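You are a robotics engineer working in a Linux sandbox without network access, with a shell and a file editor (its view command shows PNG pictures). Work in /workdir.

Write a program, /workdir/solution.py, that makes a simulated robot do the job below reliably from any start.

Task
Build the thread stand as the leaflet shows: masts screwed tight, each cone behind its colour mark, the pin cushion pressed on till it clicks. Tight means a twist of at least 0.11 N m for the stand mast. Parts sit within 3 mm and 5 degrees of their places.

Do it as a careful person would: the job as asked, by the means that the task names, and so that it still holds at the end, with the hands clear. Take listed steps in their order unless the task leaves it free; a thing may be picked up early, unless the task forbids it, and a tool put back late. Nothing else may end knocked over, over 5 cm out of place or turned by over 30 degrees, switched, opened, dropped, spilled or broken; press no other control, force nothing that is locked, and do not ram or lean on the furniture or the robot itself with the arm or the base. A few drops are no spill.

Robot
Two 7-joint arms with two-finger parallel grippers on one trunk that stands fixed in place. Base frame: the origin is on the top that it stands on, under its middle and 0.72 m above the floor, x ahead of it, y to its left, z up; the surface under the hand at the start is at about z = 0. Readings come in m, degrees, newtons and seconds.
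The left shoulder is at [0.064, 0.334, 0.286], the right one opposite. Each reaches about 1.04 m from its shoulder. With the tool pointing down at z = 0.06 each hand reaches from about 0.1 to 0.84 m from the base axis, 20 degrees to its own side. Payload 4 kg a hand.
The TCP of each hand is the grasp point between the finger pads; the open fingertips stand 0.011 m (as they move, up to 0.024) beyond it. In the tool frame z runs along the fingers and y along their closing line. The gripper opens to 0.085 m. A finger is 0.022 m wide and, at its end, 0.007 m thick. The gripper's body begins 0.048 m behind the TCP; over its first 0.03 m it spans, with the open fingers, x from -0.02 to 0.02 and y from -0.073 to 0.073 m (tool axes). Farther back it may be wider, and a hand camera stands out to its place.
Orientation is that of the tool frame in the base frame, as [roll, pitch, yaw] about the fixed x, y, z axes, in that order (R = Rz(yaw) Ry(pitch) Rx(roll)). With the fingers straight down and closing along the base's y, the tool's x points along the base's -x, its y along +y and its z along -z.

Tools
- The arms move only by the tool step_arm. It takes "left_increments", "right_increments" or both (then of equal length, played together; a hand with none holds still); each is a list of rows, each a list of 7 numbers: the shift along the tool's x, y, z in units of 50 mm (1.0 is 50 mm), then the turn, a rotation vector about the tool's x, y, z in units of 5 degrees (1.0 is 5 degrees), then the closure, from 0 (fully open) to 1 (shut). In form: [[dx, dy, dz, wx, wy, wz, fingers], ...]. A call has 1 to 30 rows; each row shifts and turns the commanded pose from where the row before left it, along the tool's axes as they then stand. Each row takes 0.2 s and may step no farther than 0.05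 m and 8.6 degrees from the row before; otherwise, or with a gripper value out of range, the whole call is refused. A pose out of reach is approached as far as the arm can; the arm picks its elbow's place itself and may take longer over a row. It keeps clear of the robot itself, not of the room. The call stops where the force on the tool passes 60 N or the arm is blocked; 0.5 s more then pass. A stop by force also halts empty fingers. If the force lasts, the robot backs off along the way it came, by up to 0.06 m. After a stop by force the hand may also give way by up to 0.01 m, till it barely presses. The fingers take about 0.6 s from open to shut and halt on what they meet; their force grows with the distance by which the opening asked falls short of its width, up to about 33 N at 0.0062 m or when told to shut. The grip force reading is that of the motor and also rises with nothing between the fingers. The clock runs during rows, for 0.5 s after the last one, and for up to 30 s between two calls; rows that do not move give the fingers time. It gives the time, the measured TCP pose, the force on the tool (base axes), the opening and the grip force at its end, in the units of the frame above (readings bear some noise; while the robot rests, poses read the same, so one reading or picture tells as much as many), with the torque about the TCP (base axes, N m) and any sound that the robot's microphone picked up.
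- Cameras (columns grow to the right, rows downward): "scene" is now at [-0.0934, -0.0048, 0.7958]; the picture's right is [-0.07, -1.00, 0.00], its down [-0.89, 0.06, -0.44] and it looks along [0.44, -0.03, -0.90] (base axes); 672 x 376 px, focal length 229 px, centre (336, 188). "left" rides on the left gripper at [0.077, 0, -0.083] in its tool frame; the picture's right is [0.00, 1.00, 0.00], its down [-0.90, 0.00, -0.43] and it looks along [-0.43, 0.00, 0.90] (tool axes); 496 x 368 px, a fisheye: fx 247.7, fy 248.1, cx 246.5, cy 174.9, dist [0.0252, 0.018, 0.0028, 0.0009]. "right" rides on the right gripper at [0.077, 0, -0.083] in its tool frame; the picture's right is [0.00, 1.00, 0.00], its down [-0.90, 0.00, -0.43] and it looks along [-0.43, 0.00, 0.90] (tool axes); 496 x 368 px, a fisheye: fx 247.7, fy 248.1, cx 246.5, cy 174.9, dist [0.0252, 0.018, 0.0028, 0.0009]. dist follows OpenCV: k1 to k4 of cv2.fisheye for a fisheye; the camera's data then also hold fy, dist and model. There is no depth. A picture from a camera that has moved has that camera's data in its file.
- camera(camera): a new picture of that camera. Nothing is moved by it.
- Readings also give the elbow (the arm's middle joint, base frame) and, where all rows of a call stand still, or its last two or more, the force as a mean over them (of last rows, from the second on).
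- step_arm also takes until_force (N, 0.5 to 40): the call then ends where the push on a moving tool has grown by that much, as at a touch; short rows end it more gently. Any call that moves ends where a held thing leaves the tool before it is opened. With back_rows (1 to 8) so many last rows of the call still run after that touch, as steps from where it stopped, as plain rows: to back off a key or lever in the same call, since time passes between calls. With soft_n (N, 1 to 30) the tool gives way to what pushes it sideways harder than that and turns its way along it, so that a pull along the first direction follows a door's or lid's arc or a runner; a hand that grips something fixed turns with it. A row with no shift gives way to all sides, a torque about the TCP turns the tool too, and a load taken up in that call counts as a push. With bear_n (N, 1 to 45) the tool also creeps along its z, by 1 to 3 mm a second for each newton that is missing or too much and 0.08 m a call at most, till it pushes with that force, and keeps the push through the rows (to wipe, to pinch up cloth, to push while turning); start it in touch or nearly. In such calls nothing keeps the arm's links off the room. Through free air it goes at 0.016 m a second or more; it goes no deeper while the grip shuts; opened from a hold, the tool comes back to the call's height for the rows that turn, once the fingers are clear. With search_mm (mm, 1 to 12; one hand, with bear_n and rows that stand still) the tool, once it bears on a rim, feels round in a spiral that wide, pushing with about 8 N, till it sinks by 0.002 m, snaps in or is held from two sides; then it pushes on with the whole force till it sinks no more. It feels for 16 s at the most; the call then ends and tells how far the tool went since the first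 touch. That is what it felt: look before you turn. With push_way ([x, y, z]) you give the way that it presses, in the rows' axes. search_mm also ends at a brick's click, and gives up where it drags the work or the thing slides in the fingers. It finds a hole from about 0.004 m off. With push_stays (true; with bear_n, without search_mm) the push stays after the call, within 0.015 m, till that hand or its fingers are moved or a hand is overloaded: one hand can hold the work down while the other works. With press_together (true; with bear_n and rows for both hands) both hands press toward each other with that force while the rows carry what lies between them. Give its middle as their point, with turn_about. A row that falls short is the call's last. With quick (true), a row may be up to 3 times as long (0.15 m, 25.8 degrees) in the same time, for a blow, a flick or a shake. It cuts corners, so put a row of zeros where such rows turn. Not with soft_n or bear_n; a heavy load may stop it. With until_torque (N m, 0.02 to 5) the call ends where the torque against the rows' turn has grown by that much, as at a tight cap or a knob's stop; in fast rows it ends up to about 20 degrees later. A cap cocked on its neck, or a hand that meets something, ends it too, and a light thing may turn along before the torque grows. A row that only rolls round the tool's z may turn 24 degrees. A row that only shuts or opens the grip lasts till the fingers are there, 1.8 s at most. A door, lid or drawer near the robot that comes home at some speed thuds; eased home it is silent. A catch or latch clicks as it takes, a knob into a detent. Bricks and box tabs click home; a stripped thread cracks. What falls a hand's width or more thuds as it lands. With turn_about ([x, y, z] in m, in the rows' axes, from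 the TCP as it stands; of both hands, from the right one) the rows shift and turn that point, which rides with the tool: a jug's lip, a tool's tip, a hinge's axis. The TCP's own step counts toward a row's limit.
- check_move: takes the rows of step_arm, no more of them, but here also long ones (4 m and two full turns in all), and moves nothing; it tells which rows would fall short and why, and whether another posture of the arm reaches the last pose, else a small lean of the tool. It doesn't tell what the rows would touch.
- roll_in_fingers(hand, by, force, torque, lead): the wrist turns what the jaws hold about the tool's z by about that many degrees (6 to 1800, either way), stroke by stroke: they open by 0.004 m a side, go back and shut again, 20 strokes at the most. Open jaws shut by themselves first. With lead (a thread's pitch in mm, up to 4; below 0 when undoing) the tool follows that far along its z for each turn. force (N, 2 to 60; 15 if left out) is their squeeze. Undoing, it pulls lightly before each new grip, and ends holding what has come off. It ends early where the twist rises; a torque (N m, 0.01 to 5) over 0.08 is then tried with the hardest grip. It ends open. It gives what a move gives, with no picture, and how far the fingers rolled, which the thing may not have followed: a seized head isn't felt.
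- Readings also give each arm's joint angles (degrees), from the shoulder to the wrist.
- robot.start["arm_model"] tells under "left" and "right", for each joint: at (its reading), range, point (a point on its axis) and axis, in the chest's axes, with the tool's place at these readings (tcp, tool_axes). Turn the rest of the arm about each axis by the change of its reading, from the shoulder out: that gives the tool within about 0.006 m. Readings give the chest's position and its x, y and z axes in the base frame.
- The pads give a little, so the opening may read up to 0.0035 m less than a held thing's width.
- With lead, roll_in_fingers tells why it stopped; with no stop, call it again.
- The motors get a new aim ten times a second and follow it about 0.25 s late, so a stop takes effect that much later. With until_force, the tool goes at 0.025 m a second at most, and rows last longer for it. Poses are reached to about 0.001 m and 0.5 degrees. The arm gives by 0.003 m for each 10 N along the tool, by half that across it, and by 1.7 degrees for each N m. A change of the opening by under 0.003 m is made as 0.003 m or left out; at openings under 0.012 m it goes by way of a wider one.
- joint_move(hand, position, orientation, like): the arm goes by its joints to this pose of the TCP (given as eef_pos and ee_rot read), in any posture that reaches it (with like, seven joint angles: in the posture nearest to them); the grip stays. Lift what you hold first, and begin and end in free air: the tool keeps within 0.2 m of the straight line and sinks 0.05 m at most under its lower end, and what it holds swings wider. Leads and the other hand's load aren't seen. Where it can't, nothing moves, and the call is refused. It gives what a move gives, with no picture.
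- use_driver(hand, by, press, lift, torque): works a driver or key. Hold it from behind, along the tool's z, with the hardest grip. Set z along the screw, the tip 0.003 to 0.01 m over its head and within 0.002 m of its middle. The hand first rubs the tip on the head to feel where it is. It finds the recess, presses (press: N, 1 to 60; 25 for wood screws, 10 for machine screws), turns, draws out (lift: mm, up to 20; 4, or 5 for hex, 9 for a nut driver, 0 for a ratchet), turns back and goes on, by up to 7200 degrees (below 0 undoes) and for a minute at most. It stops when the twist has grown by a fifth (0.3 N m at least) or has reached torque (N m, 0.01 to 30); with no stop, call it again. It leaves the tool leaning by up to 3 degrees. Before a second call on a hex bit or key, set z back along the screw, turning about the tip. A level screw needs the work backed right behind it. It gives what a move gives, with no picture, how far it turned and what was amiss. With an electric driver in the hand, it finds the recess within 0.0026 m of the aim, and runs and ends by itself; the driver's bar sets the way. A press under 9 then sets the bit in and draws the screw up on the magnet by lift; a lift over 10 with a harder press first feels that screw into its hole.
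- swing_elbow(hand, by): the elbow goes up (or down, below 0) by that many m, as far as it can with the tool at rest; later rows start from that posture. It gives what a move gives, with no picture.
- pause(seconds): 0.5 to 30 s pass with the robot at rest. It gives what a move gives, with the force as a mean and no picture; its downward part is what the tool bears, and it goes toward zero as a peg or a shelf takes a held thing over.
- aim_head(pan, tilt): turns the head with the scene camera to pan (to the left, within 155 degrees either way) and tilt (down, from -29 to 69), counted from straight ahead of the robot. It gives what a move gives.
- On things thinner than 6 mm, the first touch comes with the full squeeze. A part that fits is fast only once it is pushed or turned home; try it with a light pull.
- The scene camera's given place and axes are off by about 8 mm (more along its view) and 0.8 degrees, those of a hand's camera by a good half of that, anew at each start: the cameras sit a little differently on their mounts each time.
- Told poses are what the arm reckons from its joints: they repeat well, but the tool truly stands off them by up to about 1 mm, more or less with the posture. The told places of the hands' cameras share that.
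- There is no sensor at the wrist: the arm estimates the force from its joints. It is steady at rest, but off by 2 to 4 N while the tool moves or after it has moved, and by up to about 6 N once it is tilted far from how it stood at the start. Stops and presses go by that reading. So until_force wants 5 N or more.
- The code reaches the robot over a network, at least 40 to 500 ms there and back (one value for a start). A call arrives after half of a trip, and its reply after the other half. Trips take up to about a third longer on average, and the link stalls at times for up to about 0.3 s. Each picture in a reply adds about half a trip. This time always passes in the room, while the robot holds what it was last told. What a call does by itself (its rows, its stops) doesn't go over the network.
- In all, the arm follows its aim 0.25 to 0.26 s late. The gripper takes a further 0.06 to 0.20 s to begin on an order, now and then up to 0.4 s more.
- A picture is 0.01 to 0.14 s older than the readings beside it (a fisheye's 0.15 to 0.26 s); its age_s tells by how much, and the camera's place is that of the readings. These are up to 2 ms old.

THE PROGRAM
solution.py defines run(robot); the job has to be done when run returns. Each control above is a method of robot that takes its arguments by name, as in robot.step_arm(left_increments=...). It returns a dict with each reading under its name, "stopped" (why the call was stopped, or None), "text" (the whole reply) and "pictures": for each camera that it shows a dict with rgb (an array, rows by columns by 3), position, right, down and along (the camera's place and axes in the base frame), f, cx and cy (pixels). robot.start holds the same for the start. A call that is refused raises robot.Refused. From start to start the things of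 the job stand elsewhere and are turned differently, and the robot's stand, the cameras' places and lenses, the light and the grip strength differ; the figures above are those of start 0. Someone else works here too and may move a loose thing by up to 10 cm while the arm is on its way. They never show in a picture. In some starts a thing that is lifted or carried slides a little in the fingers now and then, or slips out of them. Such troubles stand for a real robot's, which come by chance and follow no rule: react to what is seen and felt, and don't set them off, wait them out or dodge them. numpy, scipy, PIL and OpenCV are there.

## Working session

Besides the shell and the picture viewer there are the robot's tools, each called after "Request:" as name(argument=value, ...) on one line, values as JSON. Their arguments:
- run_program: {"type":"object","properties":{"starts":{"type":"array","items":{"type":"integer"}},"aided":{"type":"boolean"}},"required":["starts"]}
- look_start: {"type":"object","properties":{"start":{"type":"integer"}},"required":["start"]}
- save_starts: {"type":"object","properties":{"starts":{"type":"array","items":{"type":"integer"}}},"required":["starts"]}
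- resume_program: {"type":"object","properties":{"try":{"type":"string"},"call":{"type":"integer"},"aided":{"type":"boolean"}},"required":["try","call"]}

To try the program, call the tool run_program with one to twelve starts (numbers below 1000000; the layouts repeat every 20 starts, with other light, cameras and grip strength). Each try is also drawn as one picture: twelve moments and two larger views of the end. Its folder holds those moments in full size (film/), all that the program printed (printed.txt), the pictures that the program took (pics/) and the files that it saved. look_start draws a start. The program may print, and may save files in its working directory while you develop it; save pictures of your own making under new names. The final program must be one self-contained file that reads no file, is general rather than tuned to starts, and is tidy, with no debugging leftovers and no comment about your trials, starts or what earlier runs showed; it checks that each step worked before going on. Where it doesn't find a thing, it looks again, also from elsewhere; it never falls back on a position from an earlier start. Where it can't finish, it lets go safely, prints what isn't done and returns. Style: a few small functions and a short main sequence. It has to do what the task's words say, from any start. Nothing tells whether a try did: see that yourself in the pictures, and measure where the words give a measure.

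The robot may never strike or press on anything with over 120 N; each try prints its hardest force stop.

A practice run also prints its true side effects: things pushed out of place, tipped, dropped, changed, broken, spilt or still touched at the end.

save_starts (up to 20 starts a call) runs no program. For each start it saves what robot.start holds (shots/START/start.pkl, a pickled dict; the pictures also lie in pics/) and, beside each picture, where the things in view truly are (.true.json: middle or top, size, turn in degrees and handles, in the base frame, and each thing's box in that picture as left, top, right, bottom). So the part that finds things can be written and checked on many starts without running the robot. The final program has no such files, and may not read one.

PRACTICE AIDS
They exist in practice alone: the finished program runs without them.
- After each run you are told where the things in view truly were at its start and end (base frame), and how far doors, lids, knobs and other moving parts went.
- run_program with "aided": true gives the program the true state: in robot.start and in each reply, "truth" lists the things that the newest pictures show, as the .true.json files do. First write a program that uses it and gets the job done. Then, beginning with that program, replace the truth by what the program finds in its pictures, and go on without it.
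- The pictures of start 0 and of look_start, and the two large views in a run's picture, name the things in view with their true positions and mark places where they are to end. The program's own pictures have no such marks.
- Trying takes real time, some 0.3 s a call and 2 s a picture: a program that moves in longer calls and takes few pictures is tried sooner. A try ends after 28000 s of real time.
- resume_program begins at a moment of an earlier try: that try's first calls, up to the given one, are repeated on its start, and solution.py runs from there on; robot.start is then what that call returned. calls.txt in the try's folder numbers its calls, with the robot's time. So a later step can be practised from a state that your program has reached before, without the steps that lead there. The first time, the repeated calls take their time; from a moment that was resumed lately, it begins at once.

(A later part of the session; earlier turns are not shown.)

```bash
cd /workdir && cat src/c_vision.py
```

```text
# ---------------------------------------------------------------- seeing

class View:
    """A picture with its camera; `mount` is that camera's correction: a shift and a turn in its own axes."""

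    def __init__(self, picture, mount):
        self.picture, self.mount = picture, mount
        self.told = np.eye(4)
        axes = np.transpose([picture[key] for key in ("right", "down", "along")])
        self.told[:3, :3], self.told[:3, 3] = Rotation.from_matrix(axes).as_matrix(), picture["position"]
        rgb = cv2.GaussianBlur(np.float32(picture["rgb"]), (0, 0), 0.7) + 15
        logs = np.log(rgb)
        red, green, blue = cv2.split(logs)
        self.colour = np.dstack([logs.mean(2), red - green, blue - green])
        mat = (green > red + 0.1) & (green > blue + 0.03)
        self.colour -= np.median(self.colour[mat], 0) - PAINT["mat"][:3] if mat.mean() > 0.02 else (4.8, 0, 0)
        light = 32 * cv2.GaussianBlur(rgb.mean(2), (0, 0), 8)[..., None]
        dx, dy = cv2.Scharr(rgb, -1, 1, 0) / light, cv2.Scharr(rgb, -1, 0, 1) / light
        self.tensor = np.dstack([(dx * dx - dy * dy).sum(2), 2 * (dx * dy).sum(2), (dx * dx + dy * dy).sum(2)])
        self.lines = self.tensor[..., :2] / (self.tensor[..., 2:] + np.float32(EDGE ** 2))
        floor = np.maximum(likeness(self.colour, ["mat"]), likeness(self.colour, ["wood"]))
        self.striking = (1 - floor) * (2 * cv2.GaussianBlur(norm(self.lines), (0, 0), 4)).clip(0, 1)
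        self.open = np.pad(np.ones_like(red[3:-3, 3:-3]), 3)

    def behind(self, pieces):
        """The same view without what these convex clouds of points hide."""
        view, mask = copy.copy(self), np.ones_like(self.open)
        for points in pieces:
            cv2.fillConvexPoly(mask, cv2.convexHull(np.int32(self.project(points))), 0)
        view.open = self.open * cv2.erode(mask, np.ones((7, 7)))
        return view

    @property
    def pose(self):
        return self.told @ pose(self.mount[:3], self.mount[3:])

    @property
    def eye(self):
        return self.pose[:3, 3]

    def project(self, points):
        c, camera = self.picture, self.pose
        v = (points - camera[:3, 3]) @ camera[:3, :3]
        if "dist" in c:
            r = norm(v[..., :2]) + 1e-9
            angle = np.arctan2(r, v[..., 2])
            scale = angle * np.polyval([*c["dist"][::-1], 1], angle ** 2) / r
        else:
            scale = 1 / np.maximum(v[..., 2], 1e-3)
        return v[..., :2] * scale[..., None] * (c["f"], c.get("fy", c["f"])) + (c["cx"], c["cy"])

    def shifts(self, points):
        """Pixels of points, and how they shift with each metre along x, y and z."""
        uv = self.project(points)
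        return uv, (self.project(points[:, None] + 1e-4 * np.eye(3)) - uv[:, None]) / 1e-4


EDGE = 0.04


def sample(image, uv, how=cv2.INTER_LINEAR):
    return cv2.remap(image, np.float32(uv), None, how)


def likeness(colours, paints):
    look = np.float32([PAINT[paint] for paint in paints])
    return np.exp(-0.125 * (((colours - look[:, :3]) / look[:, 3:]) ** 2).sum(-1))


def sight(view, shape, T):
    """Edge points of a shape at a pose, with their pixels, shifts and normals, and its painted spots."""
    edges, ways, spots, paints = shape.features(apply(inverse(T), view.eye))
    edges = apply(T, edges)
    uv, shift = view.shifts(edges)
    normal = np.einsum("ni,nij->nj", ways @ T[:3, :3].T, shift)[:, ::-1] * (1, -1)
    return edges, uv, shift, normal / (norm(normal)[:, None] + 1e-9), apply(T, spots), paints


def doubled(normal):
    return np.float32(np.c_[normal[:, 0] ** 2 - normal[:, 1] ** 2, 2 * normal.prod(1)])


def agreement(shape, T, views, moves=np.zeros((1, 3))):
    """How well the pictures bear out a shape at a pose, from 0 to 1, for each of some small moves of it."""
    sums = np.zeros((4, len(moves)))
    for view in views:
        _, uv, shift, normal, spots, paints = sight(view, shape, T)
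        uv = uv + np.tensordot(moves, shift, (1, 1))
        seen = sample(view.open, uv) / len(normal)
        sums[:2] += (seen * (sample(view.lines, uv) * doubled(normal)).sum(-1)).sum(1), seen.sum(1)
        if len(spots):
            uv, shift = view.shifts(spots)
            uv = uv + np.tensordot(moves, shift, (1, 1))
            seen = sample(view.open, uv) / len(spots)
            sums[2:] += (seen * likeness(sample(view.colour, uv), paints)).sum(1), seen.sum(1)
    return sums[0].clip(0) / (sums[1] + 0.15) * (sums[2] + 0.02) / (sums[3] + 0.02)


def edge_offsets(view, uv, normal, reach):
    """How far along each normal the picture's edge lies, in pixels, and how clear it is."""
    steps = np.arange(-2 * reach, 2 * reach + 0.6, 0.5)
    line = uv[:, None] + normal[:, None] * steps[:, None]
    tensor = sample(view.tensor, line, cv2.INTER_CUBIC)
    across = (tensor[..., :2] * doubled(normal)[:, None]).sum(-1)
    slope = np.sqrt((tensor[..., 2] + across).clip(1e-9))
    before, here, after = slope[:, :-2], slope[:, 1:-1], slope[:, 2:]
    clear = (across / (tensor[..., 2].clip(0) + EDGE ** 2)).clip(0) * sample(view.open, line)
    clear = clear[:, 1:-1] * (here > before) * (here >= after)
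    offset = steps[1:-1] + 0.25 * (after - before) / np.maximum(2 * here - before - after, 1e-9)
    pick = np.arange(len(uv)), (clear * np.sqrt(here) / (1 + (offset / reach) ** 2)).argmax(1)
    return offset[pick].clip(-2 * reach, 2 * reach), clear[pick] ** 2


def fit(shape, T, views, slack, frame=np.eye(4), mount_slack=None, reaches=(4, 4, 3, 2, 2, 1.5, 1, 1)):
    """Moves a shape till its edges lie on the pictures' edges; `slack` tells how free its six ways in `frame` are.

    With `mount_slack` the mount of the views' camera is fitted along with it.
    """
    prior = 1 / np.r_[slack, np.zeros(6) if mount_slack is None else mount_slack].clip(1e-9) ** 2
    moved = np.r_[np.zeros(6), np.zeros(6) if mount_slack is None else views[0].mount]
    axes = frame[:3, :3]
    for reach in reaches:
        matrix, vector = np.diag(prior), -prior * moved
        middle = apply(T, shape.height / 2 * UP)
        for view in views:
            points, uv, shift, normal, _, _ = sight(view, shape, T)
            offset, clear = edge_offsets(view, uv, normal, reach)
            pull = np.einsum("nij,nj->ni", shift, normal)
            rows = np.hstack([pull @ axes, np.radians(np.cross(points - middle, pull)) @ axes,
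                              -pull @ view.pose[:3, :3], -np.radians(np.cross(points - view.eye, pull)) @ view.pose[:3, :3]])
            weighed = rows.T * clear / (1 + (1.5 * offset / reach) ** 2) ** 2
            matrix, vector = matrix + weighed @ rows, vector + weighed @ offset
        step = np.linalg.solve(matrix, vector)
        moved += step
        T = pose(middle + axes @ step[:3], axes @ step[3:6]) @ pose(-middle) @ T
        if mount_slack is not None:
            views[0].mount[:] = moved[6:]
    return T


# ---------------------------------------------------------------- finding things on the table

CELL = 2.5 * MM
CELLS = np.stack(np.meshgrid(np.arange(-0.05, 0.75, CELL), np.arange(-0.8, 0.8, CELL), 0, indexing="ij"), -1)[:, :, 0]


def cells_of(points):
    index = np.int32((points[..., :2] - CELLS[0, 0, :2]) / CELL + 0.5).clip(0, np.subtract(CELLS.shape[:2], 1))
    return index[..., 0], index[..., 1]


def relief(things):
    """The height of some shapes at their poses over each cell of the table."""
    heights = np.zeros(CELLS.shape[:2], np.float32)
    for piece in sorted((apply(T, piece) for shape, T in things for piece in shape.pieces), key=lambda p: p[:, 2].max()):
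        cv2.fillConvexPoly(heights, cv2.convexHull(np.column_stack(cells_of(piece)[::-1])), piece[:, 2].max())
    return heights


def disc(radius):
    return cv2.getStructuringElement(cv2.MORPH_ELLIPSE, (2 * round(radius / CELL) + 1,) * 2)


def shown(views, paint, points):
    """How much a map of points looks like a paint in the views that see them."""
    votes, count = 0, 0.5
    for view in views:
        uv = view.project(points)
        seen = sample(view.open, uv)
        weight = 1 if paint in ("mat", "wood", "plate") else sample(view.striking, uv)
        votes, count = votes + seen * weight * likeness(sample(view.colour, uv), [paint]), count + seen
    return cv2.GaussianBlur(votes / count, (0, 0), 2)


def search(shape, rests, views, floor, zone):
    """The best poses of a shape that rests in one of some ways on the floor map, within a zone; the best first."""
    rests = [pose(-apply(rest, shape.core).mean(0) * (1, 1, 0) - apply(rest, shape.points)[:, 2].min() * UP) @ rest
             for rest in rests]
    places = CELLS + floor[..., None] * UP
    votes = shown(views, shape.paint, places + apply(rests[0], shape.core).mean(0))
    moves, found = CELL * grid(range(-6, 7), range(-6, 7), [0]), []
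    for rest in rests:
        outline = np.int32(np.round(apply(rest, shape.core)[:, 1::-1] / CELL))
        kernel = np.zeros((2 * abs(outline).max() + 1,) * 2, np.float32)
        cv2.fillConvexPoly(kernel, cv2.convexHull(outline + len(kernel) // 2), 1)
        covered = zone * cv2.filter2D(votes, -1, kernel / kernel.sum())
        peaks = (covered == cv2.dilate(covered, np.ones((9, 9)))) & (covered > 0.2 * covered.max() + 0.01)
        for place in places[peaks][np.argsort(-covered[peaks])[:6 + 24 // len(rests)]]:
            scores = agreement(shape, pose(place) @ rest, views, moves) * zone[cells_of(place + moves)]
            found.append((scores.max(), pose(place + moves[scores.argmax()]) @ rest))
    return sorted(found, key=lambda entry: -entry[0])


def refine(shape, T, views):
    """The exact pose of a shape that rests about there."""
    if isinstance(shape, Slab):
        return fit(shape, T, views, (0.005, 0.005, 0.0003, 0, 0, 2))
    if T[2, 2] < 0.999:
        T = fit(shape, T, views, (0.005, 0.005, 0.002, 5, 5, 5))
        if T[2, 2] < 0.99:
            return T
    return fit(shape, pose(T[:3, 3]), views, (0.005, 0.005, 0.0005, 0, 0, 0))


def find(shape, views, floor, zone, enough=0.3):
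    """The score and the pose of a shape in a zone; the rarer ways to rest are tried where the common ones fit badly."""
    best = 0, None
    for rests in shape.rests:
        if best[0] < enough or len(rests) < 20:
            for _, T in search(shape, rests, views, floor, zone)[:3]:
                T = refine(shape, T, views)
                score = agreement(shape, T, views)[0] * (1 if T[2, 2] > 0.999 else 0.93)
                best = max(best, (score, T), key=lambda entry: entry[0])
    return best


def calibrate(views, guess):
    """Fits a hand camera's mount together with the base that its views show; gives the base's pose."""
    tries, mount = [], views[0].mount
    for shift, turn in itertools.product(circle(0.01, 0, 3), (0, 180)):
        mount[:] = 0
        T = fit(BASE, pose(shift) @ guess @ yawed(turn), views, (0.03, 0.03, 0, 0, 0, 3),
                mount_slack=(0.005, 0.005, 0.01, 0.5, 0.5, 0.5), reaches=np.geomspace(16, 1, 25))
        tries.append((agreement(BASE, T, views)[0], T, mount.copy()))
    score, T, mount[:] = max(tries, key=lambda entry: entry[0])
    return score, T


def clutter(views, floor):
    """Heights to allow for wherever the pictures show neither the bare mat nor the floor's trays."""
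    bare = (shown(views, "mat", CELLS) > 0.45) | (floor > 0)
    taken = cv2.morphologyEx(np.uint8(~bare), cv2.MORPH_OPEN, disc(0.04))
    return np.float32(taken * (2.3 * CELL * ndimage.distance_transform_edt(taken)).clip(0.11, 0.29))
```

```bash
cd /workdir && cat src/d_hand.py dev/logwrap.py
```

```text
# ---------------------------------------------------------------- the arms

STROKE = 0.085
UPPER_ARM, FOREARM, WRIST = 0.4208, 0.3143, 0.3095
DOWN = np.diag([-1.0, 1, -1, 1])
HAND_BODY = np.vstack([box((-0.055, -0.03), (-0.02, 0.02), (-0.125, -0.085)),
                       box((0.03, 0.102), (-0.022, 0.022), (-0.117, -0.072)),
                       box((0.04, 0.085), (-0.045, 0.045), (-0.175, -0.135))]
                      + [circle(0.04 if z > -0.13 else 0.046, z, 32) for z in np.arange(-0.36, -0.09, 0.013)])


def fingertip(opening):
    """How far the fingertips stand beyond the TCP."""
    return np.sqrt(0.0571 ** 2 - (opening / 2 - 0.005) ** 2) - 0.0321


def fingers(opening):
    """The fingers and the palm as convex clouds of points in the tool's frame."""
    y, z = opening / 2, fingertip(opening)
    pad = np.vstack([box((-0.011, 0.011), (y, y + 0.008), (z - 0.0375, z), 4 * MM),
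                     box((-0.011, 0.011), (y + 0.015,) * 2, (z - 0.0375, z - 0.02))])
    knuckle = box((-0.018, 0.018), (y + 0.003, y + 0.032), (z - 0.06, z - 0.041))
    link = box((-0.018, 0.018), (0.012, 0.066 + 0.25 * y), (-0.095, -0.05))
    palm = box((-0.02, 0.03), (-0.03, 0.03), (-0.1, -0.06))
    return [piece * (1, side, 1) for piece in (pad, knuckle, link) for side in (1, -1)] + [palm]


def hand(opening):
    return np.vstack(fingers(opening) + [HAND_BODY])


def line(start, goal, step, turn=8.0):
    """Poses on the straight way to a goal, in even steps."""
    shift, swing = goal[:3, 3] - start[:3, 3], turn_of(goal @ inverse(start))
    count = int(max(norm(shift) / step, norm(swing) / turn)) + 1
    return [pose(start[:3, 3] + k * shift, k * swing) @ pose(-start[:3, 3]) @ start
            for k in np.arange(1, count + 1) / count]


class Arm:
    """One arm with its gripper, its camera and its last readings."""

    def __init__(self, robot, name):
        self.robot, self.name, self.side = robot, name, 1 if name == "left" else -1
        self.shoulder = np.add(robot.start["chest position"], (0.064, 0.334 * self.side, 0))
        self.rest = pose((0.33, 0.46 * self.side, 0.33), 135 * self.side * UP) @ DOWN
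        self.mount, self.closure = np.zeros(6), 0.0
        self.held = self.hold = None
        self.read(robot.start)

    def read(self, reply):
        self.reply, self.tool = reply, pose(reply[f"{self.name}_eef_pos"])
        self.tool[:3, :3] = Rotation.from_euler("xyz", reply[f"{self.name}_ee_rot"], degrees=True).as_matrix()
        self.opening, self.twist = reply[f"{self.name}_opening"], reply[f"{self.name}_ft_torque"][2]
        self.force = np.array(reply[f"{self.name}_ft_force"])

    def view(self):
        picture = self.robot.camera(camera=self.name)["pictures"][self.name]
        return View(picture, self.mount).behind([apply(self.tool, piece) for piece in fingers(self.opening)])

    def split(self, T):
        """A tool pose as the wrist's place from the shoulder, the tool's tilt, and its yaw within the wrist's range."""
        wrist, tilt = T[:3, 3] - WRIST * T[:3, 2] - self.shoulder, tilt_of(-T[:3, 2])
        bearing = np.degrees(np.arctan2(wrist[1], wrist[0]))
        return np.r_[wrist, tilt, (turn_of(pose(turn=-tilt) @ T @ DOWN)[2] - bearing) % 360 + bearing]

    def join(self, state):
        return pose(self.shoulder + state[:3], state[3:6]) @ yawed(state[6]) @ DOWN @ pose(WRIST * UP)

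    def posture(self, T):
        """The joint angles for a tool pose with the elbow up, the elbow's place, and the span from shoulder to wrist."""
        wrist = T[:3, 3] - WRIST * T[:3, 2] - self.shoulder
        span, bearing = norm(wrist), np.arctan2(wrist[1], wrist[0])
        rise = np.arccos(np.clip((UPPER_ARM ** 2 + span ** 2 - FOREARM ** 2) / (2 * UPPER_ARM * span), -1, 1))
        bend = np.arccos(np.clip((span ** 2 - UPPER_ARM ** 2 - FOREARM ** 2) / (2 * UPPER_ARM * FOREARM), -1, 1))
        dip = np.arccos(wrist[2] / span) - rise
        upper, fore = Rotation.from_euler("ZY", [(bearing, dip), (bearing, dip + bend)]).as_matrix()
        M = fore.T @ T[:3, :3]
        angles = [-self.side * bearing, dip, 0, bend, self.side * np.arctan2(M[1, 2], M[0, 2]),
                  np.arccos(M[2, 2]), self.side * np.arctan2(-M[2, 1], M[2, 0])]
        return np.degrees(angles), self.shoulder + UPPER_ARM * upper[:, 2], span

    def strain(self, T):
        """How near a tool pose takes the arm to its limits: little at ease, infinite beyond them."""
        angles, _, span = self.posture(T)
        winding = self.split(T)[6] + self.side * angles[0]
        room = np.array([(span - 0.255) / 0.02, (0.72 - span) / 0.03, (100 - abs(angles[0])) / 15,
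                         (90 - abs(angles[4])) / 20, (48 - abs(angles[5] - 64)) / 8,
                         (150 - abs(angles[6])) / 20, (150 - abs(winding - 180)) / 10])
        return 1.5 * np.exp(-room).sum() if room.min() > 0 else np.inf

    def rows(self, poses):
        steps = [inverse(a) @ b for a, b in zip([self.tool] + poses, poses)]
        return [np.r_[step[:3, 3] / 0.05, turn_of(step) / 5, self.closure].tolist() for step in steps]

    def follow(self, poses, **limits):
        """Takes the tool through these poses; tells whether it was stopped on the way."""
        rows = self.rows(poses)
        for first in range(0, len(rows), 30):
            self.read(self.robot.step_arm(**{f"{self.name}_increments": rows[first:first + 30]}, **limits))
            if self.reply["stopped"]:
                return True
        return False

    def move(self, goal, step=0.02):
        """A straight move through free air."""
        self.arrive(line(self.tool, goal, step))

    def arrive(self, poses):
        self.follow(poses + poses[-1:] * 2)
        if norm(self.tool[:3, 3] - poses[-1][:3, 3]) > 0.012:
            raise Trouble(f"the {self.name} arm did not get where it should")

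    def feel(self, goal, step, force):
        """A straight move that ends at a touch; tells whether there was one."""
        return self.follow(line(self.tool, goal, step), until_force=force)

    def grip(self, opening):
        self.closure = float(np.clip(1 - opening / STROKE, 0, 1))
        self.follow([self.tool])

    def jump(self, T):
        """Goes by the joints to a pose in free air, and ends with the elbow up."""
        self.read(self.robot.joint_move(hand=self.name, position=T[:3, 3].tolist(), like=self.posture(T)[0].tolist(),
                                        orientation=Rotation.from_matrix(T[:3, :3]).as_euler("xyz", True).tolist()))

    def route(self, stops):
        """Poses through these states of `split`; the wrist swings round the shoulder where it would cut too near."""
        poses = [self.join(stops[0])]
        for a, b in zip(stops, stops[1:]):
            for state in np.linspace(a, b, int(max(norm((b - a)[:3]) / 0.035, norm((b - a)[3:]) / 7)) + 2)[1:]:
                state[:2] *= max(1, min(norm(a[:2]), norm(b[:2]), 0.3) / norm(state[:2]))
                poses.append(self.join(state))
        return poses

    def travel(self, goal, heights):
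        """Goes up, across and down to a goal, with the hand and what it holds over a map of heights."""
        cloud = np.vstack([hand(self.opening)] + ([apply(self.hold, self.held.shape.points)] if self.held else []))
        start, end = self.split(self.tool), self.split(goal)
        hub = np.r_[0.3, -0.2 * self.side, start[2], 0, 0, 0]
        for stops in ([start, end], [start, np.r_[hub, start[6]], np.r_[hub, end[6]], end]):
            poses = self.route(stops)
            level = max(T[2, 3] + max(0, sunk(apply(T, cloud), heights) + 0.015) for T in poses)
            if level < 0.5:
                break
        else:
            raise Trouble(f"the {self.name} hand has no free way")
        corners = [lifted(T, level - T[2, 3]) for T in poses[:1] + poses + poses[-1:]] + [goal]
        self.arrive([T for a, b in zip([self.tool] + corners, corners) for T in line(a, b, 0.04)])


def sunk(points, heights):
    """How deep the deepest of some points lies under a map of heights."""
    return (heights[cells_of(points)] - points[:, 2]).max()


# ---- development wrapper
import pickle as _pickle, time as _time
_run = run
_out = open('dev.txt', 'w')
_print = print
def dbg(*a, **k): _print(*a, file=_out, flush=True, **k)
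def print(*a): _print(*a); dbg(*a)
_notes = []
def note(what, part, arm, T, base=None):
    _notes.append(dict(what=what, name=part.name, arm=arm.name, T=T.copy(), base=None if base is None else base.copy(), seat=part.seat.copy(), tool=arm.tool.copy(), mount=arm.mount.copy(), i=len(_p.log) - 1))
class _Proxy:
    def __init__(s, robot):
        s._r, s.start, s.Refused, s.log, s.n = robot, robot.start, robot.Refused, [('start', {}, robot.start)], 0
    def __getattr__(s, name):
        def call(**k):
            t = _time.time()
            try:
                r = getattr(s._r, name)(**k)
            except s.Refused as e:
                s.log.append((name, k, str(e))); dbg('   # REFUSED', name, e); raise
            s.n += 1
            s.log.append((name, k, dict(r)))
            h = k.get('hand') or ('left' if 'left_increments' in k else 'right' if 'right_increments' in k else None)
            keys = ('clock', 'left_', 'right_', 'chest', 'head pan', 'stopped', 'left joints', 'right joints')
            extra = [l for l in r['text'].split('\n') if l and not l.startswith(keys)]
            if h and name != 'check_move':
                dbg('   #%d %s %s t=%s %s %s F%s T%s o=%s g=%s j=%s %s %s %s (%.1fs)' % (s.n, name, h, r.get('clock'), r.get(h + '_eef_pos'), r.get(h + '_ee_rot'), r.get(h + '_ft_force'), r.get(h + '_ft_torque'), r.get(h + '_opening'), r.get(h + '_gripper_force'), [round(j) for j in r.get(h + '_joint angles', [])], {a: (b if 'incr' not in a else len(b)) for a, b in k.items() if a not in ('hand', 'like')}, r['stopped'] or '', extra or '', _time.time() - t))
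            else:
                dbg('   #%d %s %s %s (%.1fs)' % (s.n, name, k.get('camera', ''), extra if name != 'camera' else '', _time.time() - t))
            return r
        return call
def run(robot):
    global _p
    p = _p = _Proxy(robot)
    try:
        _run(p)
    finally:
        for _, _, r in p.log:
            if isinstance(r, dict) and r.get('pictures'):
                r['pictures'] = {n: dict(c, rgb=cv2.imencode('.png', np.ascontiguousarray(c['rgb']))[1]) for n, c in r['pictures'].items()}
        _pickle.dump([(a, b, c if isinstance(c, str) else dict(c)) for a, b, c in p.log], open('log.pkl', 'wb'))
        _pickle.dump(_notes, open('notes.pkl', 'wb'))
```

```bash
cd /workdir && cat src/e_job.py
```

```text
# ---------------------------------------------------------------- the parts and the table

class Part:
    """A part of the stand: its seat on the base, how deep it goes on, and how wide and how low it is gripped (in mm)."""

    def __init__(self, name, shape, seat, depth, width, low):
        self.name, self.shape, self.seat = name, shape, pose(np.array(seat) * MM)
        self.depth, self.width, self.low = depth * MM, width * MM, low * MM
        self.gape = self.width + 18 * MM
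        self.spins = range(0, 360, 180 if shape is BAR else 10)
        self.T, self.placed = None, False

    def grasp(self, lean):
        """The tool's pose on the part, leaning about the line along which the fingers close."""
        tip = self.low + 0.011 * abs(np.sin(np.radians(lean)))
        return pose(tip * UP, (0, lean, 0)) @ DOWN @ pose(-fingertip(self.width) * UP)


def parts_list(marks):
    """The parts in the leaflet's order, given the colours of the marks."""
    return ([Part("mast", MAST, (x, 60, 25), 7, 22, 92) for x in (-120, 120)]
            + [Part("spindle", SPINDLE, (x, 0, 6), 14, 8, 33) for x in HOLES]
            + [Part("cone holder", HOLDER, (x, 0, 20), 46, 21, 9) for x in HOLES]
            + [Part("thimble", THIMBLE, (72, -58, 20), 16, 18, 5), Part("pin cushion", CUSHION, (-72, -58, 20), 10, 37, 9)]
            + [Part(f"{mark} cone", CONES[mark], (x, 0, 25), 41, 38.5, 31) for x, mark in zip(HOLES, marks)]
            + [Part("guide bar", BAR, (0, 60, 146), 12, 22, -4)])


def read_marks(views, base):
    """The threads' colours in the order of the marks on the base."""
    hues = []
    for x in HOLES:
        spots = apply(base, box((x - 12, x + 12), (-36, -32), (20, 20), 4) * MM)
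        pixels = [(view, view.project(spots)[None]) for view in views]
        hues.append(np.median(np.vstack([sample(view.colour, uv)[sample(view.open, uv) > 0.9] for view, uv in pixels]), 0))
    return min(itertools.permutations(THREADS),
               key=lambda order: sum(norm(hue[1:] - PAINT[thread][1:3]) ** 2 for hue, thread in zip(hues, order)))


def level(T):
    """The nearest pose that stands flat on the table."""
    return pose((*T[:2, 3], 0), np.degrees(np.arctan2(T[1, 0], T[0, 0])) * UP)


class Table:
    """What stands where."""

    def __init__(self, arms):
        self.base, self.parts, self.trays, self.racks = np.eye(4), [], [], []
        self.robot = np.float32(CELLS[..., 0] > 0.625)
        for foot in [arm.shoulder for arm in arms] + [np.zeros(3)]:
            self.robot[norm(CELLS[..., :2] - foot[:2]) < 0.055] = 1
        self.clutter = np.zeros_like(self.robot)

    def where(self, part):
        return self.base @ part.seat if part.placed else part.T

    def things(self, but=None):
        """Shapes and poses of the things about, without one part and what that is seated on."""
        others = [part for part in self.parts if part is not but and self.where(part) is not None]
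        return self.racks + [(part.shape, self.where(part)) for part in others
                             if not (but and part.placed and norm(part.seat[:2, 3] - but.seat[:2, 3]) < MM)]

    def floor(self):
        return relief(self.trays + [(BASE, self.base)])

    def heights(self, but=None):
        return np.max([relief(self.things(but)), self.clutter, self.robot], 0)

    def airspace(self):
        return cv2.dilate(np.maximum(self.heights(), self.floor()), disc(0.015))

    def zone(self, shape):
        """Where a part that is sought may be."""
        return cv2.dilate(self.heights(), disc(0.005)) == 0

    def unhidden(self, view, point=None, but=None):
        """A view without what other things hide, of those in front of a point."""
        far = np.inf if point is None else norm(point - view.eye)
        pieces = [apply(T, piece) for shape, T in self.things(but) for piece in shape.pieces]
        return view.behind([piece for piece in pieces if norm(piece.mean(0) - view.eye) < far])


MARGINS = ((0.0025, np.inf), (0.005, 6), (0.01, 3), (0.015, 1), (0.025, 0.4))


class Judge:
    """Rates tool poses for handling a part, by the arm's ease and the hand's room."""

    def __init__(self, table, part):
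        heights, self.part, self.cloud = table.heights(but=part), part, hand(part.gape)
        self.maps = [(cv2.dilate(np.where(heights > 0, heights + margin, -1), disc(margin)), cost) for margin, cost in MARGINS]
        self.maps.append((cv2.dilate(table.floor(), disc(CELL)) + MM, np.inf))

    def cost(self, arm, T):
        cost = max(arm.strain(T), arm.strain(lifted(T, 0.12)))
        if cost < np.inf:
            points = apply(T, self.cloud)
            cells = cells_of(points)
            cost += sum(fine for heights, fine in self.maps if (heights[cells] > points[:, 2]).any())
        return cost

    def best(self, arm, T, grasp):
        """The cost and the grasp for the best spin about the part's axis, with the part at this pose."""
        grasps = [yawed(spin) @ grasp for spin in self.part.spins]
        costs = np.array([self.cost(arm, T @ grasp) for grasp in grasps])
        costs += 0.2 * (np.roll(costs, 1).clip(0, 6) + np.roll(costs, -1).clip(0, 6)) * (len(costs) > 2)
        return costs.min(), grasps[costs.argmin()]


# ---------------------------------------------------------------- the work

class Builder:
    def __init__(self, robot):
        self.robot, self.arms = robot, [Arm(robot, "left"), Arm(robot, "right")]
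        self.table, self.busy = Table(self.arms), None

    def travel(self, arm, goal):
        """Takes a hand to a pose, once the other is out of its way."""
        if self.busy not in (None, arm):
            self.park(self.busy)
        self.busy = arm
        arm.travel(goal, self.table.airspace())

    def park(self, arm):
        arm.travel(arm.rest, self.table.airspace())
        self.straighten(arm)
        self.busy = None

    def straighten(self, arm):
        """Brings the elbow back up where it has wandered off."""
        if norm(arm.reply[f"{arm.name}_elbow"] - arm.posture(arm.tool)[1]) > 0.06:
            arm.move(lifted(arm.tool, max(0, 0.33 - arm.tool[2, 3])), 0.04)
            arm.jump(arm.tool)

    def look(self, arm, x, y, z, yaw):
        self.travel(arm, pose((x, y, z), yaw * UP) @ DOWN)
        return arm.view()

    def overview(self, arm):
        spots = ((0.33, 0.14, 0.28, 45), (0.42, 0.3, 0.26, 90), (0.26, 0.3, 0.26, 90), (0.28, 0.3, 0.28, 180),
                 (0.42, 0.38, 0.28, 180), (0.33, 0.46, 0.33, 135))
        return [self.look(arm, x, y * arm.side, z, yaw * arm.side) for x, y, z, yaw in spots]

    def survey(self):
        """Calibrates the hands' cameras on the base and finds the trays and the parts."""
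        table, flat, sights = self.table, np.zeros_like(self.table.robot), {}
        for arm in self.arms:
            arm.jump(arm.rest)
        self.robot.aim_head(pan=0, tilt=64)
        scene = View(self.robot.camera(camera="scene")["pictures"]["scene"], np.zeros(6))
        middle = (abs(CELLS[..., 0] - 0.3) < 0.2) & (abs(CELLS[..., 1]) < 0.35)
        table.base = search(BASE, sum(BASE.rests, []), [scene], flat, middle)[0][1]
        close = []
        for arm in self.arms:
            x, y = max(table.base[0, 3], 0.26), table.base[1, 3]
            views = [self.look(arm, x, y + shift * arm.side, z, yaw * arm.side)
                     for shift, z, yaw in ((-0.05, 0.21, 200), (0.04, 0.23, 135), (-0.05, 0.21, 70), (0.04, 0.23, 5))]
            score, table.base = calibrate(views, table.base)
            dbg('calibrated', arm.name, round(score, 2), arm.mount.round(4), table.base[:2, 3])
            sights[arm], close = self.overview(arm), close + views
            table.trays.append((TRAY, level(find(TRAY, sights[arm], flat, arm.side * CELLS[..., 1] > 0.05, 0.2)[1])))
        table.clutter = clutter([scene] + close + sum(sights.values(), []), table.floor())
        table.parts = parts_list(read_marks(close, table.base))
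        left, right = self.arms
        for part in sorted(table.parts, key=lambda part: -part.shape.radius):
            if part.shape is not SPINDLE:
                arm = left if part.shape in (BAR, HOLDER) else right
                score, part.T = find(part.shape, sights[arm], table.floor() + 0.008 * (part.shape is BAR), table.zone(part.shape))
                dbg('found', part.name, round(score, 2), part.T[:3, 3].round(4), tilt_of(part.T[:3, 2]).round())
            if part.shape is BAR:
                rack = find(RACK, sights[left], table.floor(), table.zone(RACK))[1]
                table.racks.append((RACK, rack))
        for part, x in zip([part for part in table.parts if part.shape is SPINDLE], (-0.105, -0.035, 0.035, 0.105)):
            part.T = refine(SPINDLE, pose(apply(rack, (x, 0, 0))), sights[left])

    def plan(self, part):
        """The arm and the grasp that serve best both where a part lies and at its seat."""
        judge, best = Judge(self.table, part), (np.inf, None, None)
        for lean, arm in itertools.product(sorted(range(-60, 61, 10), key=abs), self.arms):
            cost = (lean / 18) ** 2 + 2 * (arm.side * part.T[1, 3] < 0)
            if cost < best[0]:
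                taking, grasp = judge.best(arm, part.T, part.grasp(lean))
                if cost + taking < best[0]:
                    setting = judge.best(arm, self.table.base @ part.seat, grasp)[0]
                    dbg('      option', arm.name, lean, round(taking, 2), round(setting, 2))
                    best = min(best, (cost + taking + setting, arm, grasp), key=lambda entry: entry[0])
        if best[1] is None:
            raise Trouble(f"no hand can take the {part.name} to its seat")
        return best[1:]

    def sharpen(self, arm, part):
        """Takes a close look at a part and corrects its pose."""
        view = self.table.unhidden(arm.view(), apply(part.T, part.shape.core.mean(0)), but=part)
        moves = grid(*[np.arange(-5, 5.1) * MM] * 2, [0])
        T = pose(moves[agreement(part.shape, part.T, [view], moves).argmax()]) @ part.T
        T = refine(part.shape, T, [view])
        score = agreement(part.shape, T, [view])[0]
        dbg('   sharpen', part.name, round(score, 2), ((T - part.T)[:3, 3] / MM).round(1), tilt_of(T[:3, 2]).round(1))
        note('sharpen', part, arm, T)
        if score < 0.15:
            part.T = None
            raise Trouble(f"the {part.name} is not where it was")
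        part.T = T

    def pick(self, arm, part, grasp):
        rise = apply(part.T, part.shape.points)[:, 2].max() + 0.02 - apply(part.T @ grasp, hand(part.gape))[:, 2].min()
        self.straighten(arm)
        arm.grip(part.gape)
        self.travel(arm, lifted(part.T @ grasp, rise))
        self.sharpen(arm, part)
        arm.move(lifted(part.T @ grasp, rise - 0.012))
        if arm.feel(part.T @ grasp, 5 * MM, 10):
            raise Trouble(f"the fingers met something at the {part.name}")
        arm.grip(0)
        if abs(arm.opening - part.width) > 4 * MM:
            raise Trouble(f"the fingers missed the {part.name}")
        arm.held, arm.hold, part.T = part, inverse(arm.tool) @ part.T, None
        arm.move(lifted(arm.tool, 0.03), 0.008)

    def align(self, arm, part, height):
        """Looks at the held part and at the base, and moves the part to a height over its seat; gives that seat."""
        for _ in range(4):
            if arm.opening < part.width - 5 * MM:
                arm.held = None
                raise Trouble(f"the {part.name} slipped out of the fingers")
            view = arm.view()
            T = fit(part.shape, arm.tool @ arm.hold, [view], (0.001, 0.0007, 0.003, 0.5, 2, 0.3), arm.tool,
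                    reaches=(8, 6, 4, 3, 2, 2, 1.5, 1, 1))
            behind = self.table.unhidden(view).behind([apply(T, piece) for piece in part.shape.pieces])
            base = fit(BASE, self.table.base, [behind], (0.005, 0.005, 0.0015, 0.2, 0.2, 2), reaches=(10, 8, 6, 4, 3, 2, 2, 1.5, 1, 1))
            change = inverse(arm.hold) @ inverse(arm.tool) @ T
            arm.hold, self.table.base = inverse(arm.tool) @ T, level(base)
            seat = pose(apply(base, part.seat[:3, 3])) @ yawed(turn_of(self.table.base)[2])
            goal = lifted(seat, height) @ yawed(nearest_spin(part, inverse(seat) @ T)) @ inverse(arm.hold)
            off = norm((T - seat)[:2, 3]) + part.shape.radius * np.radians(norm(turn_of(goal @ inverse(arm.tool))))
            dbg('   align', part.name, 'score', agreement(part.shape, T, [view]).round(2), agreement(BASE, base, [behind]).round(2),
                'hold change', (change[:3, 3] / MM).round(1), turn_of(change).round(1), 'off', ((T - seat)[:3, 3] / MM).round(2), 'base z', round(base[2, 3] / MM, 1))
            note('align', part, arm, T, base)
            arm.move(goal)
            if off < 0.5 * MM:
                break
        return seat

    def insert(self, arm, part):
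        hover = part.depth + 6 * MM
        cost, grasp = Judge(self.table, part).best(arm, self.table.base @ part.seat, self.upright(arm))
        self.travel(arm, lifted(self.table.base @ part.seat @ grasp, hover + 6 * MM))
        for _ in range(3):
            seat = self.align(arm, part, hover)
            arm.feel(lifted(arm.tool, -hover - 5 * MM), 2 * MM, 6)
            short = (arm.tool @ arm.hold - seat)[2, 3]
            dbg('   insert', part.name, 'short', round(short / MM, 1), arm.force)
            arm.view(); note('inserted', part, arm, arm.tool @ arm.hold)
            if short < 0.45 * min(part.depth, 0.014) + 3 * MM * (part.shape is CUSHION):
                break
            arm.move(lifted(arm.tool, hover - short), 0.008)
        else:
            raise Trouble(f"the {part.name} does not go on its seat")
        if part.shape is CUSHION:
            arm.feel(lifted(arm.tool, -0.02), 2 * MM, 25)
            dbg('   push', arm.reply['text'])
            arm.move(lifted(arm.tool, 0.004))
        arm.grip(part.gape)
        arm.held, part.placed = None, True
        self.withdraw(arm, part)

    def withdraw(self, arm, part):
        top = apply(self.table.where(part), part.shape.points)[:, 2].max()
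        arm.move(lifted(arm.tool, top + 0.02 - apply(arm.tool, hand(arm.opening))[:, 2].min()), 0.015)

    def upright(self, arm):
        return inverse(arm.hold)

    def check(self, arm, part):
        view = arm.view()
        self.table.base = level(fit(BASE, self.table.base, [self.table.unhidden(view)], (0.005, 0.005, 0.0015, 0.2, 0.2, 2), reaches=(10, 8, 6, 4, 3, 2, 2, 1.5, 1, 1)))
        seat = self.table.where(part)
        view = self.table.unhidden(view, apply(seat, part.shape.core.mean(0)), but=part)
        T = fit(part.shape, seat, [view], (0.002, 0.002, 0.003, 2, 2, 1))
        dbg('   check', part.name, agreement(part.shape, T, [view]).round(2), ((T - seat)[:3, 3] / MM).round(1), turn_of(T @ inverse(seat)).round(1))
        note('check', part, arm, T, self.table.base)

    def screw(self, part):
        """Turns a mast down its stud, stroke by stroke, till the twist shows that it is tight."""
        judge, options = Judge(self.table, part), []
        for arm in self.arms:
            costs = [judge.cost(arm, self.table.where(part) @ yawed(spin) @ part.grasp(0)) for spin in part.spins]
            for first, count in itertools.product(range(36), (12, 9, 6)):
                options.append((max(costs[(first - k) % 36] for k in range(count + 1)) + 18 / count + (arm is not self.busy),
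                                arm, 10 * first, 10 * count))
        cost, arm, spin, stroke = min(options, key=lambda option: option[0])
        dbg('   screw', arm.name, spin, stroke, cost)
        grasp = yawed(spin) @ part.grasp(0)
        arm.grip(part.gape)
        self.travel(arm, lifted(self.table.where(part) @ grasp, 0.066))
        self.check(arm, part)
        arm.move(lifted(self.table.where(part) @ grasp, 0.054))
        if arm.feel(self.table.where(part) @ grasp, 5 * MM, 10):
            raise Trouble("the fingers met something at the mast")
        for k in range(2400 // stroke):
            start = arm.tool
            arm.grip(0)
            turns = [start @ pose(1.25 * MM * turn / 360 * UP, turn * UP) for turn in range(15, stroke + 1, 15)]
            arm.follow(turns)
            twist = arm.twist
            arm.grip(part.width + 8 * MM)
            dbg('   stroke', k, round(twist, 3), round(arm.twist, 3))
            if abs(twist - arm.twist) > 0.13:
                break
            arm.follow(line(arm.tool, lifted(start, -1.25 * MM * stroke / 360), 0.01, 23))
        part.seat[2, 3] = BASE.height
        arm.grip(part.gape)
        self.withdraw(arm, part)
        self.check(arm, part)

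    def press(self, arm, part):
        """Presses the pin cushion home with the shut fingers."""
        judge = Judge(self.table, part)
        top = pose((part.shape.height + fingertip(0)) * UP) @ DOWN
        cost, arm, grasp = min(((cost + 2 * (arm is not self.busy), arm, grasp) for arm in self.arms
                                for cost, grasp in [judge.best(arm, self.table.where(part), top)]), key=lambda option: option[0])
        arm.grip(0)
        self.travel(arm, lifted(self.table.where(part) @ grasp, 0.025))
        arm.feel(self.table.where(part) @ grasp @ pose(0.004 * UP), 2 * MM, 6)
        for k in range(9):
            arm.follow(line(arm.tool, lifted(arm.tool, -2.5 * MM), 2 * MM))
            dbg('   press', arm.tool[2, 3], arm.force)
            if norm(arm.force) > 45:
                break
        arm.follow(line(arm.tool, lifted(arm.tool, 0.05), 0.01))
        arm.grip(part.gape)
        self.check(arm, part)

    def install(self, part):
        dbg('== ', part.name)
        arm, grasp = self.plan(part)
        self.pick(arm, part, grasp)
        self.insert(arm, part)
        self.check(arm, part)
        if part.shape is MAST:
            self.screw(part)
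        if part.shape is CUSHION:
            self.press(arm, part)


def nearest_spin(part, T):
    """The turn about its axis that a part at this pose over its seat is to keep."""
    spin = turn_of(pose(turn=-tilt_of(T[:3, 2])) @ T)[2]
    return 180 * round(spin / 180) if part.shape is BAR else spin


def run(robot):
    builder = Builder(robot)
    builder.survey()
    for part in builder.table.parts:
        try:
            builder.install(part)
        except Trouble as trouble:
            print("Not done:", trouble)
            arm = builder.busy
            arm.grip(part.gape)
            arm.held = None
            arm.move(lifted(arm.tool, 0.08))
    builder.park(builder.busy)
```

```bash
cd /workdir && ls; ls runs | tail -5; ls runs/011*; cat dev/an.py; tail -60 $(ls -d runs/011*/* | head -1)/dev.txt | cut -c1-260
```

```text
build.sh
dev
pics
runs
shots
solution.py
src
start0
tab.py
010_start33
010_start35
010_start36
011_start11
011_start4
runs/011_start11:
calls.txt
dev.txt
film
film.png
log.pkl
notes.pkl
pics
printed.txt
solution.py

runs/011_start4:
calls.txt
dev.txt
film
film.png
log.pkl
notes.pkl
pics
printed.txt
solution.py
import sys; from v import *
NAMES={'mast':'stand mast','spindle':'spindle','cone holder':'cone holder','thimble':'thimble','pin cushion':'pin cushion','guide bar':'thread guide bar'}
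HEIGHT={'mast':.138,'spindle':.06,'cone holder':.032,'thimble':.023,'pin cushion':.029,'guide bar':.006}
def rows(d):
    L=pickle.load(open(d+'/log.pkl','rb')); N=pickle.load(open(d+'/notes.pkl','rb')); out=[]; base=None
    for n in N:
        for _,_,r in L[:n['i']+1]:
            if isinstance(r,dict):
                for t in r.get('truth',[]):
                    if t['name']=='thread stand base': base=t
        tr=L[n['i']][2].get('truth',[]); c=apply(n['T'],HEIGHT.get(n['name'],.066)/2*UP)
        m=[t for t in tr if t['name']==NAMES.get(n['name'],'twist cone')]; t=min(m,key=lambda t:norm(c-t['centre'])) if m else None
        out.append((n,c,t if t and norm(c-t['centre'])<0.03 else None,base))
    return out
if __name__=='__main__':
    for n,c,t,b in rows(sys.argv[1]):
        print(n['i'],n['what'],n['name'],n['arm'][0],'part err',None if t is None else ((c-t['centre'])*1e3).round(1),'tilt',None if t is None else t['tilt'],'fit',round(norm(tilt_of(n['T'][:3,2])),1), '' if n['base'] is None else ('base err',((n['base'][:2,3]-b['centre'][:2])*1e3).round(1).tolist()))tail: cannot open 'runs/011_start11/calls.txt/dev.txt' for reading: Not a directory
```

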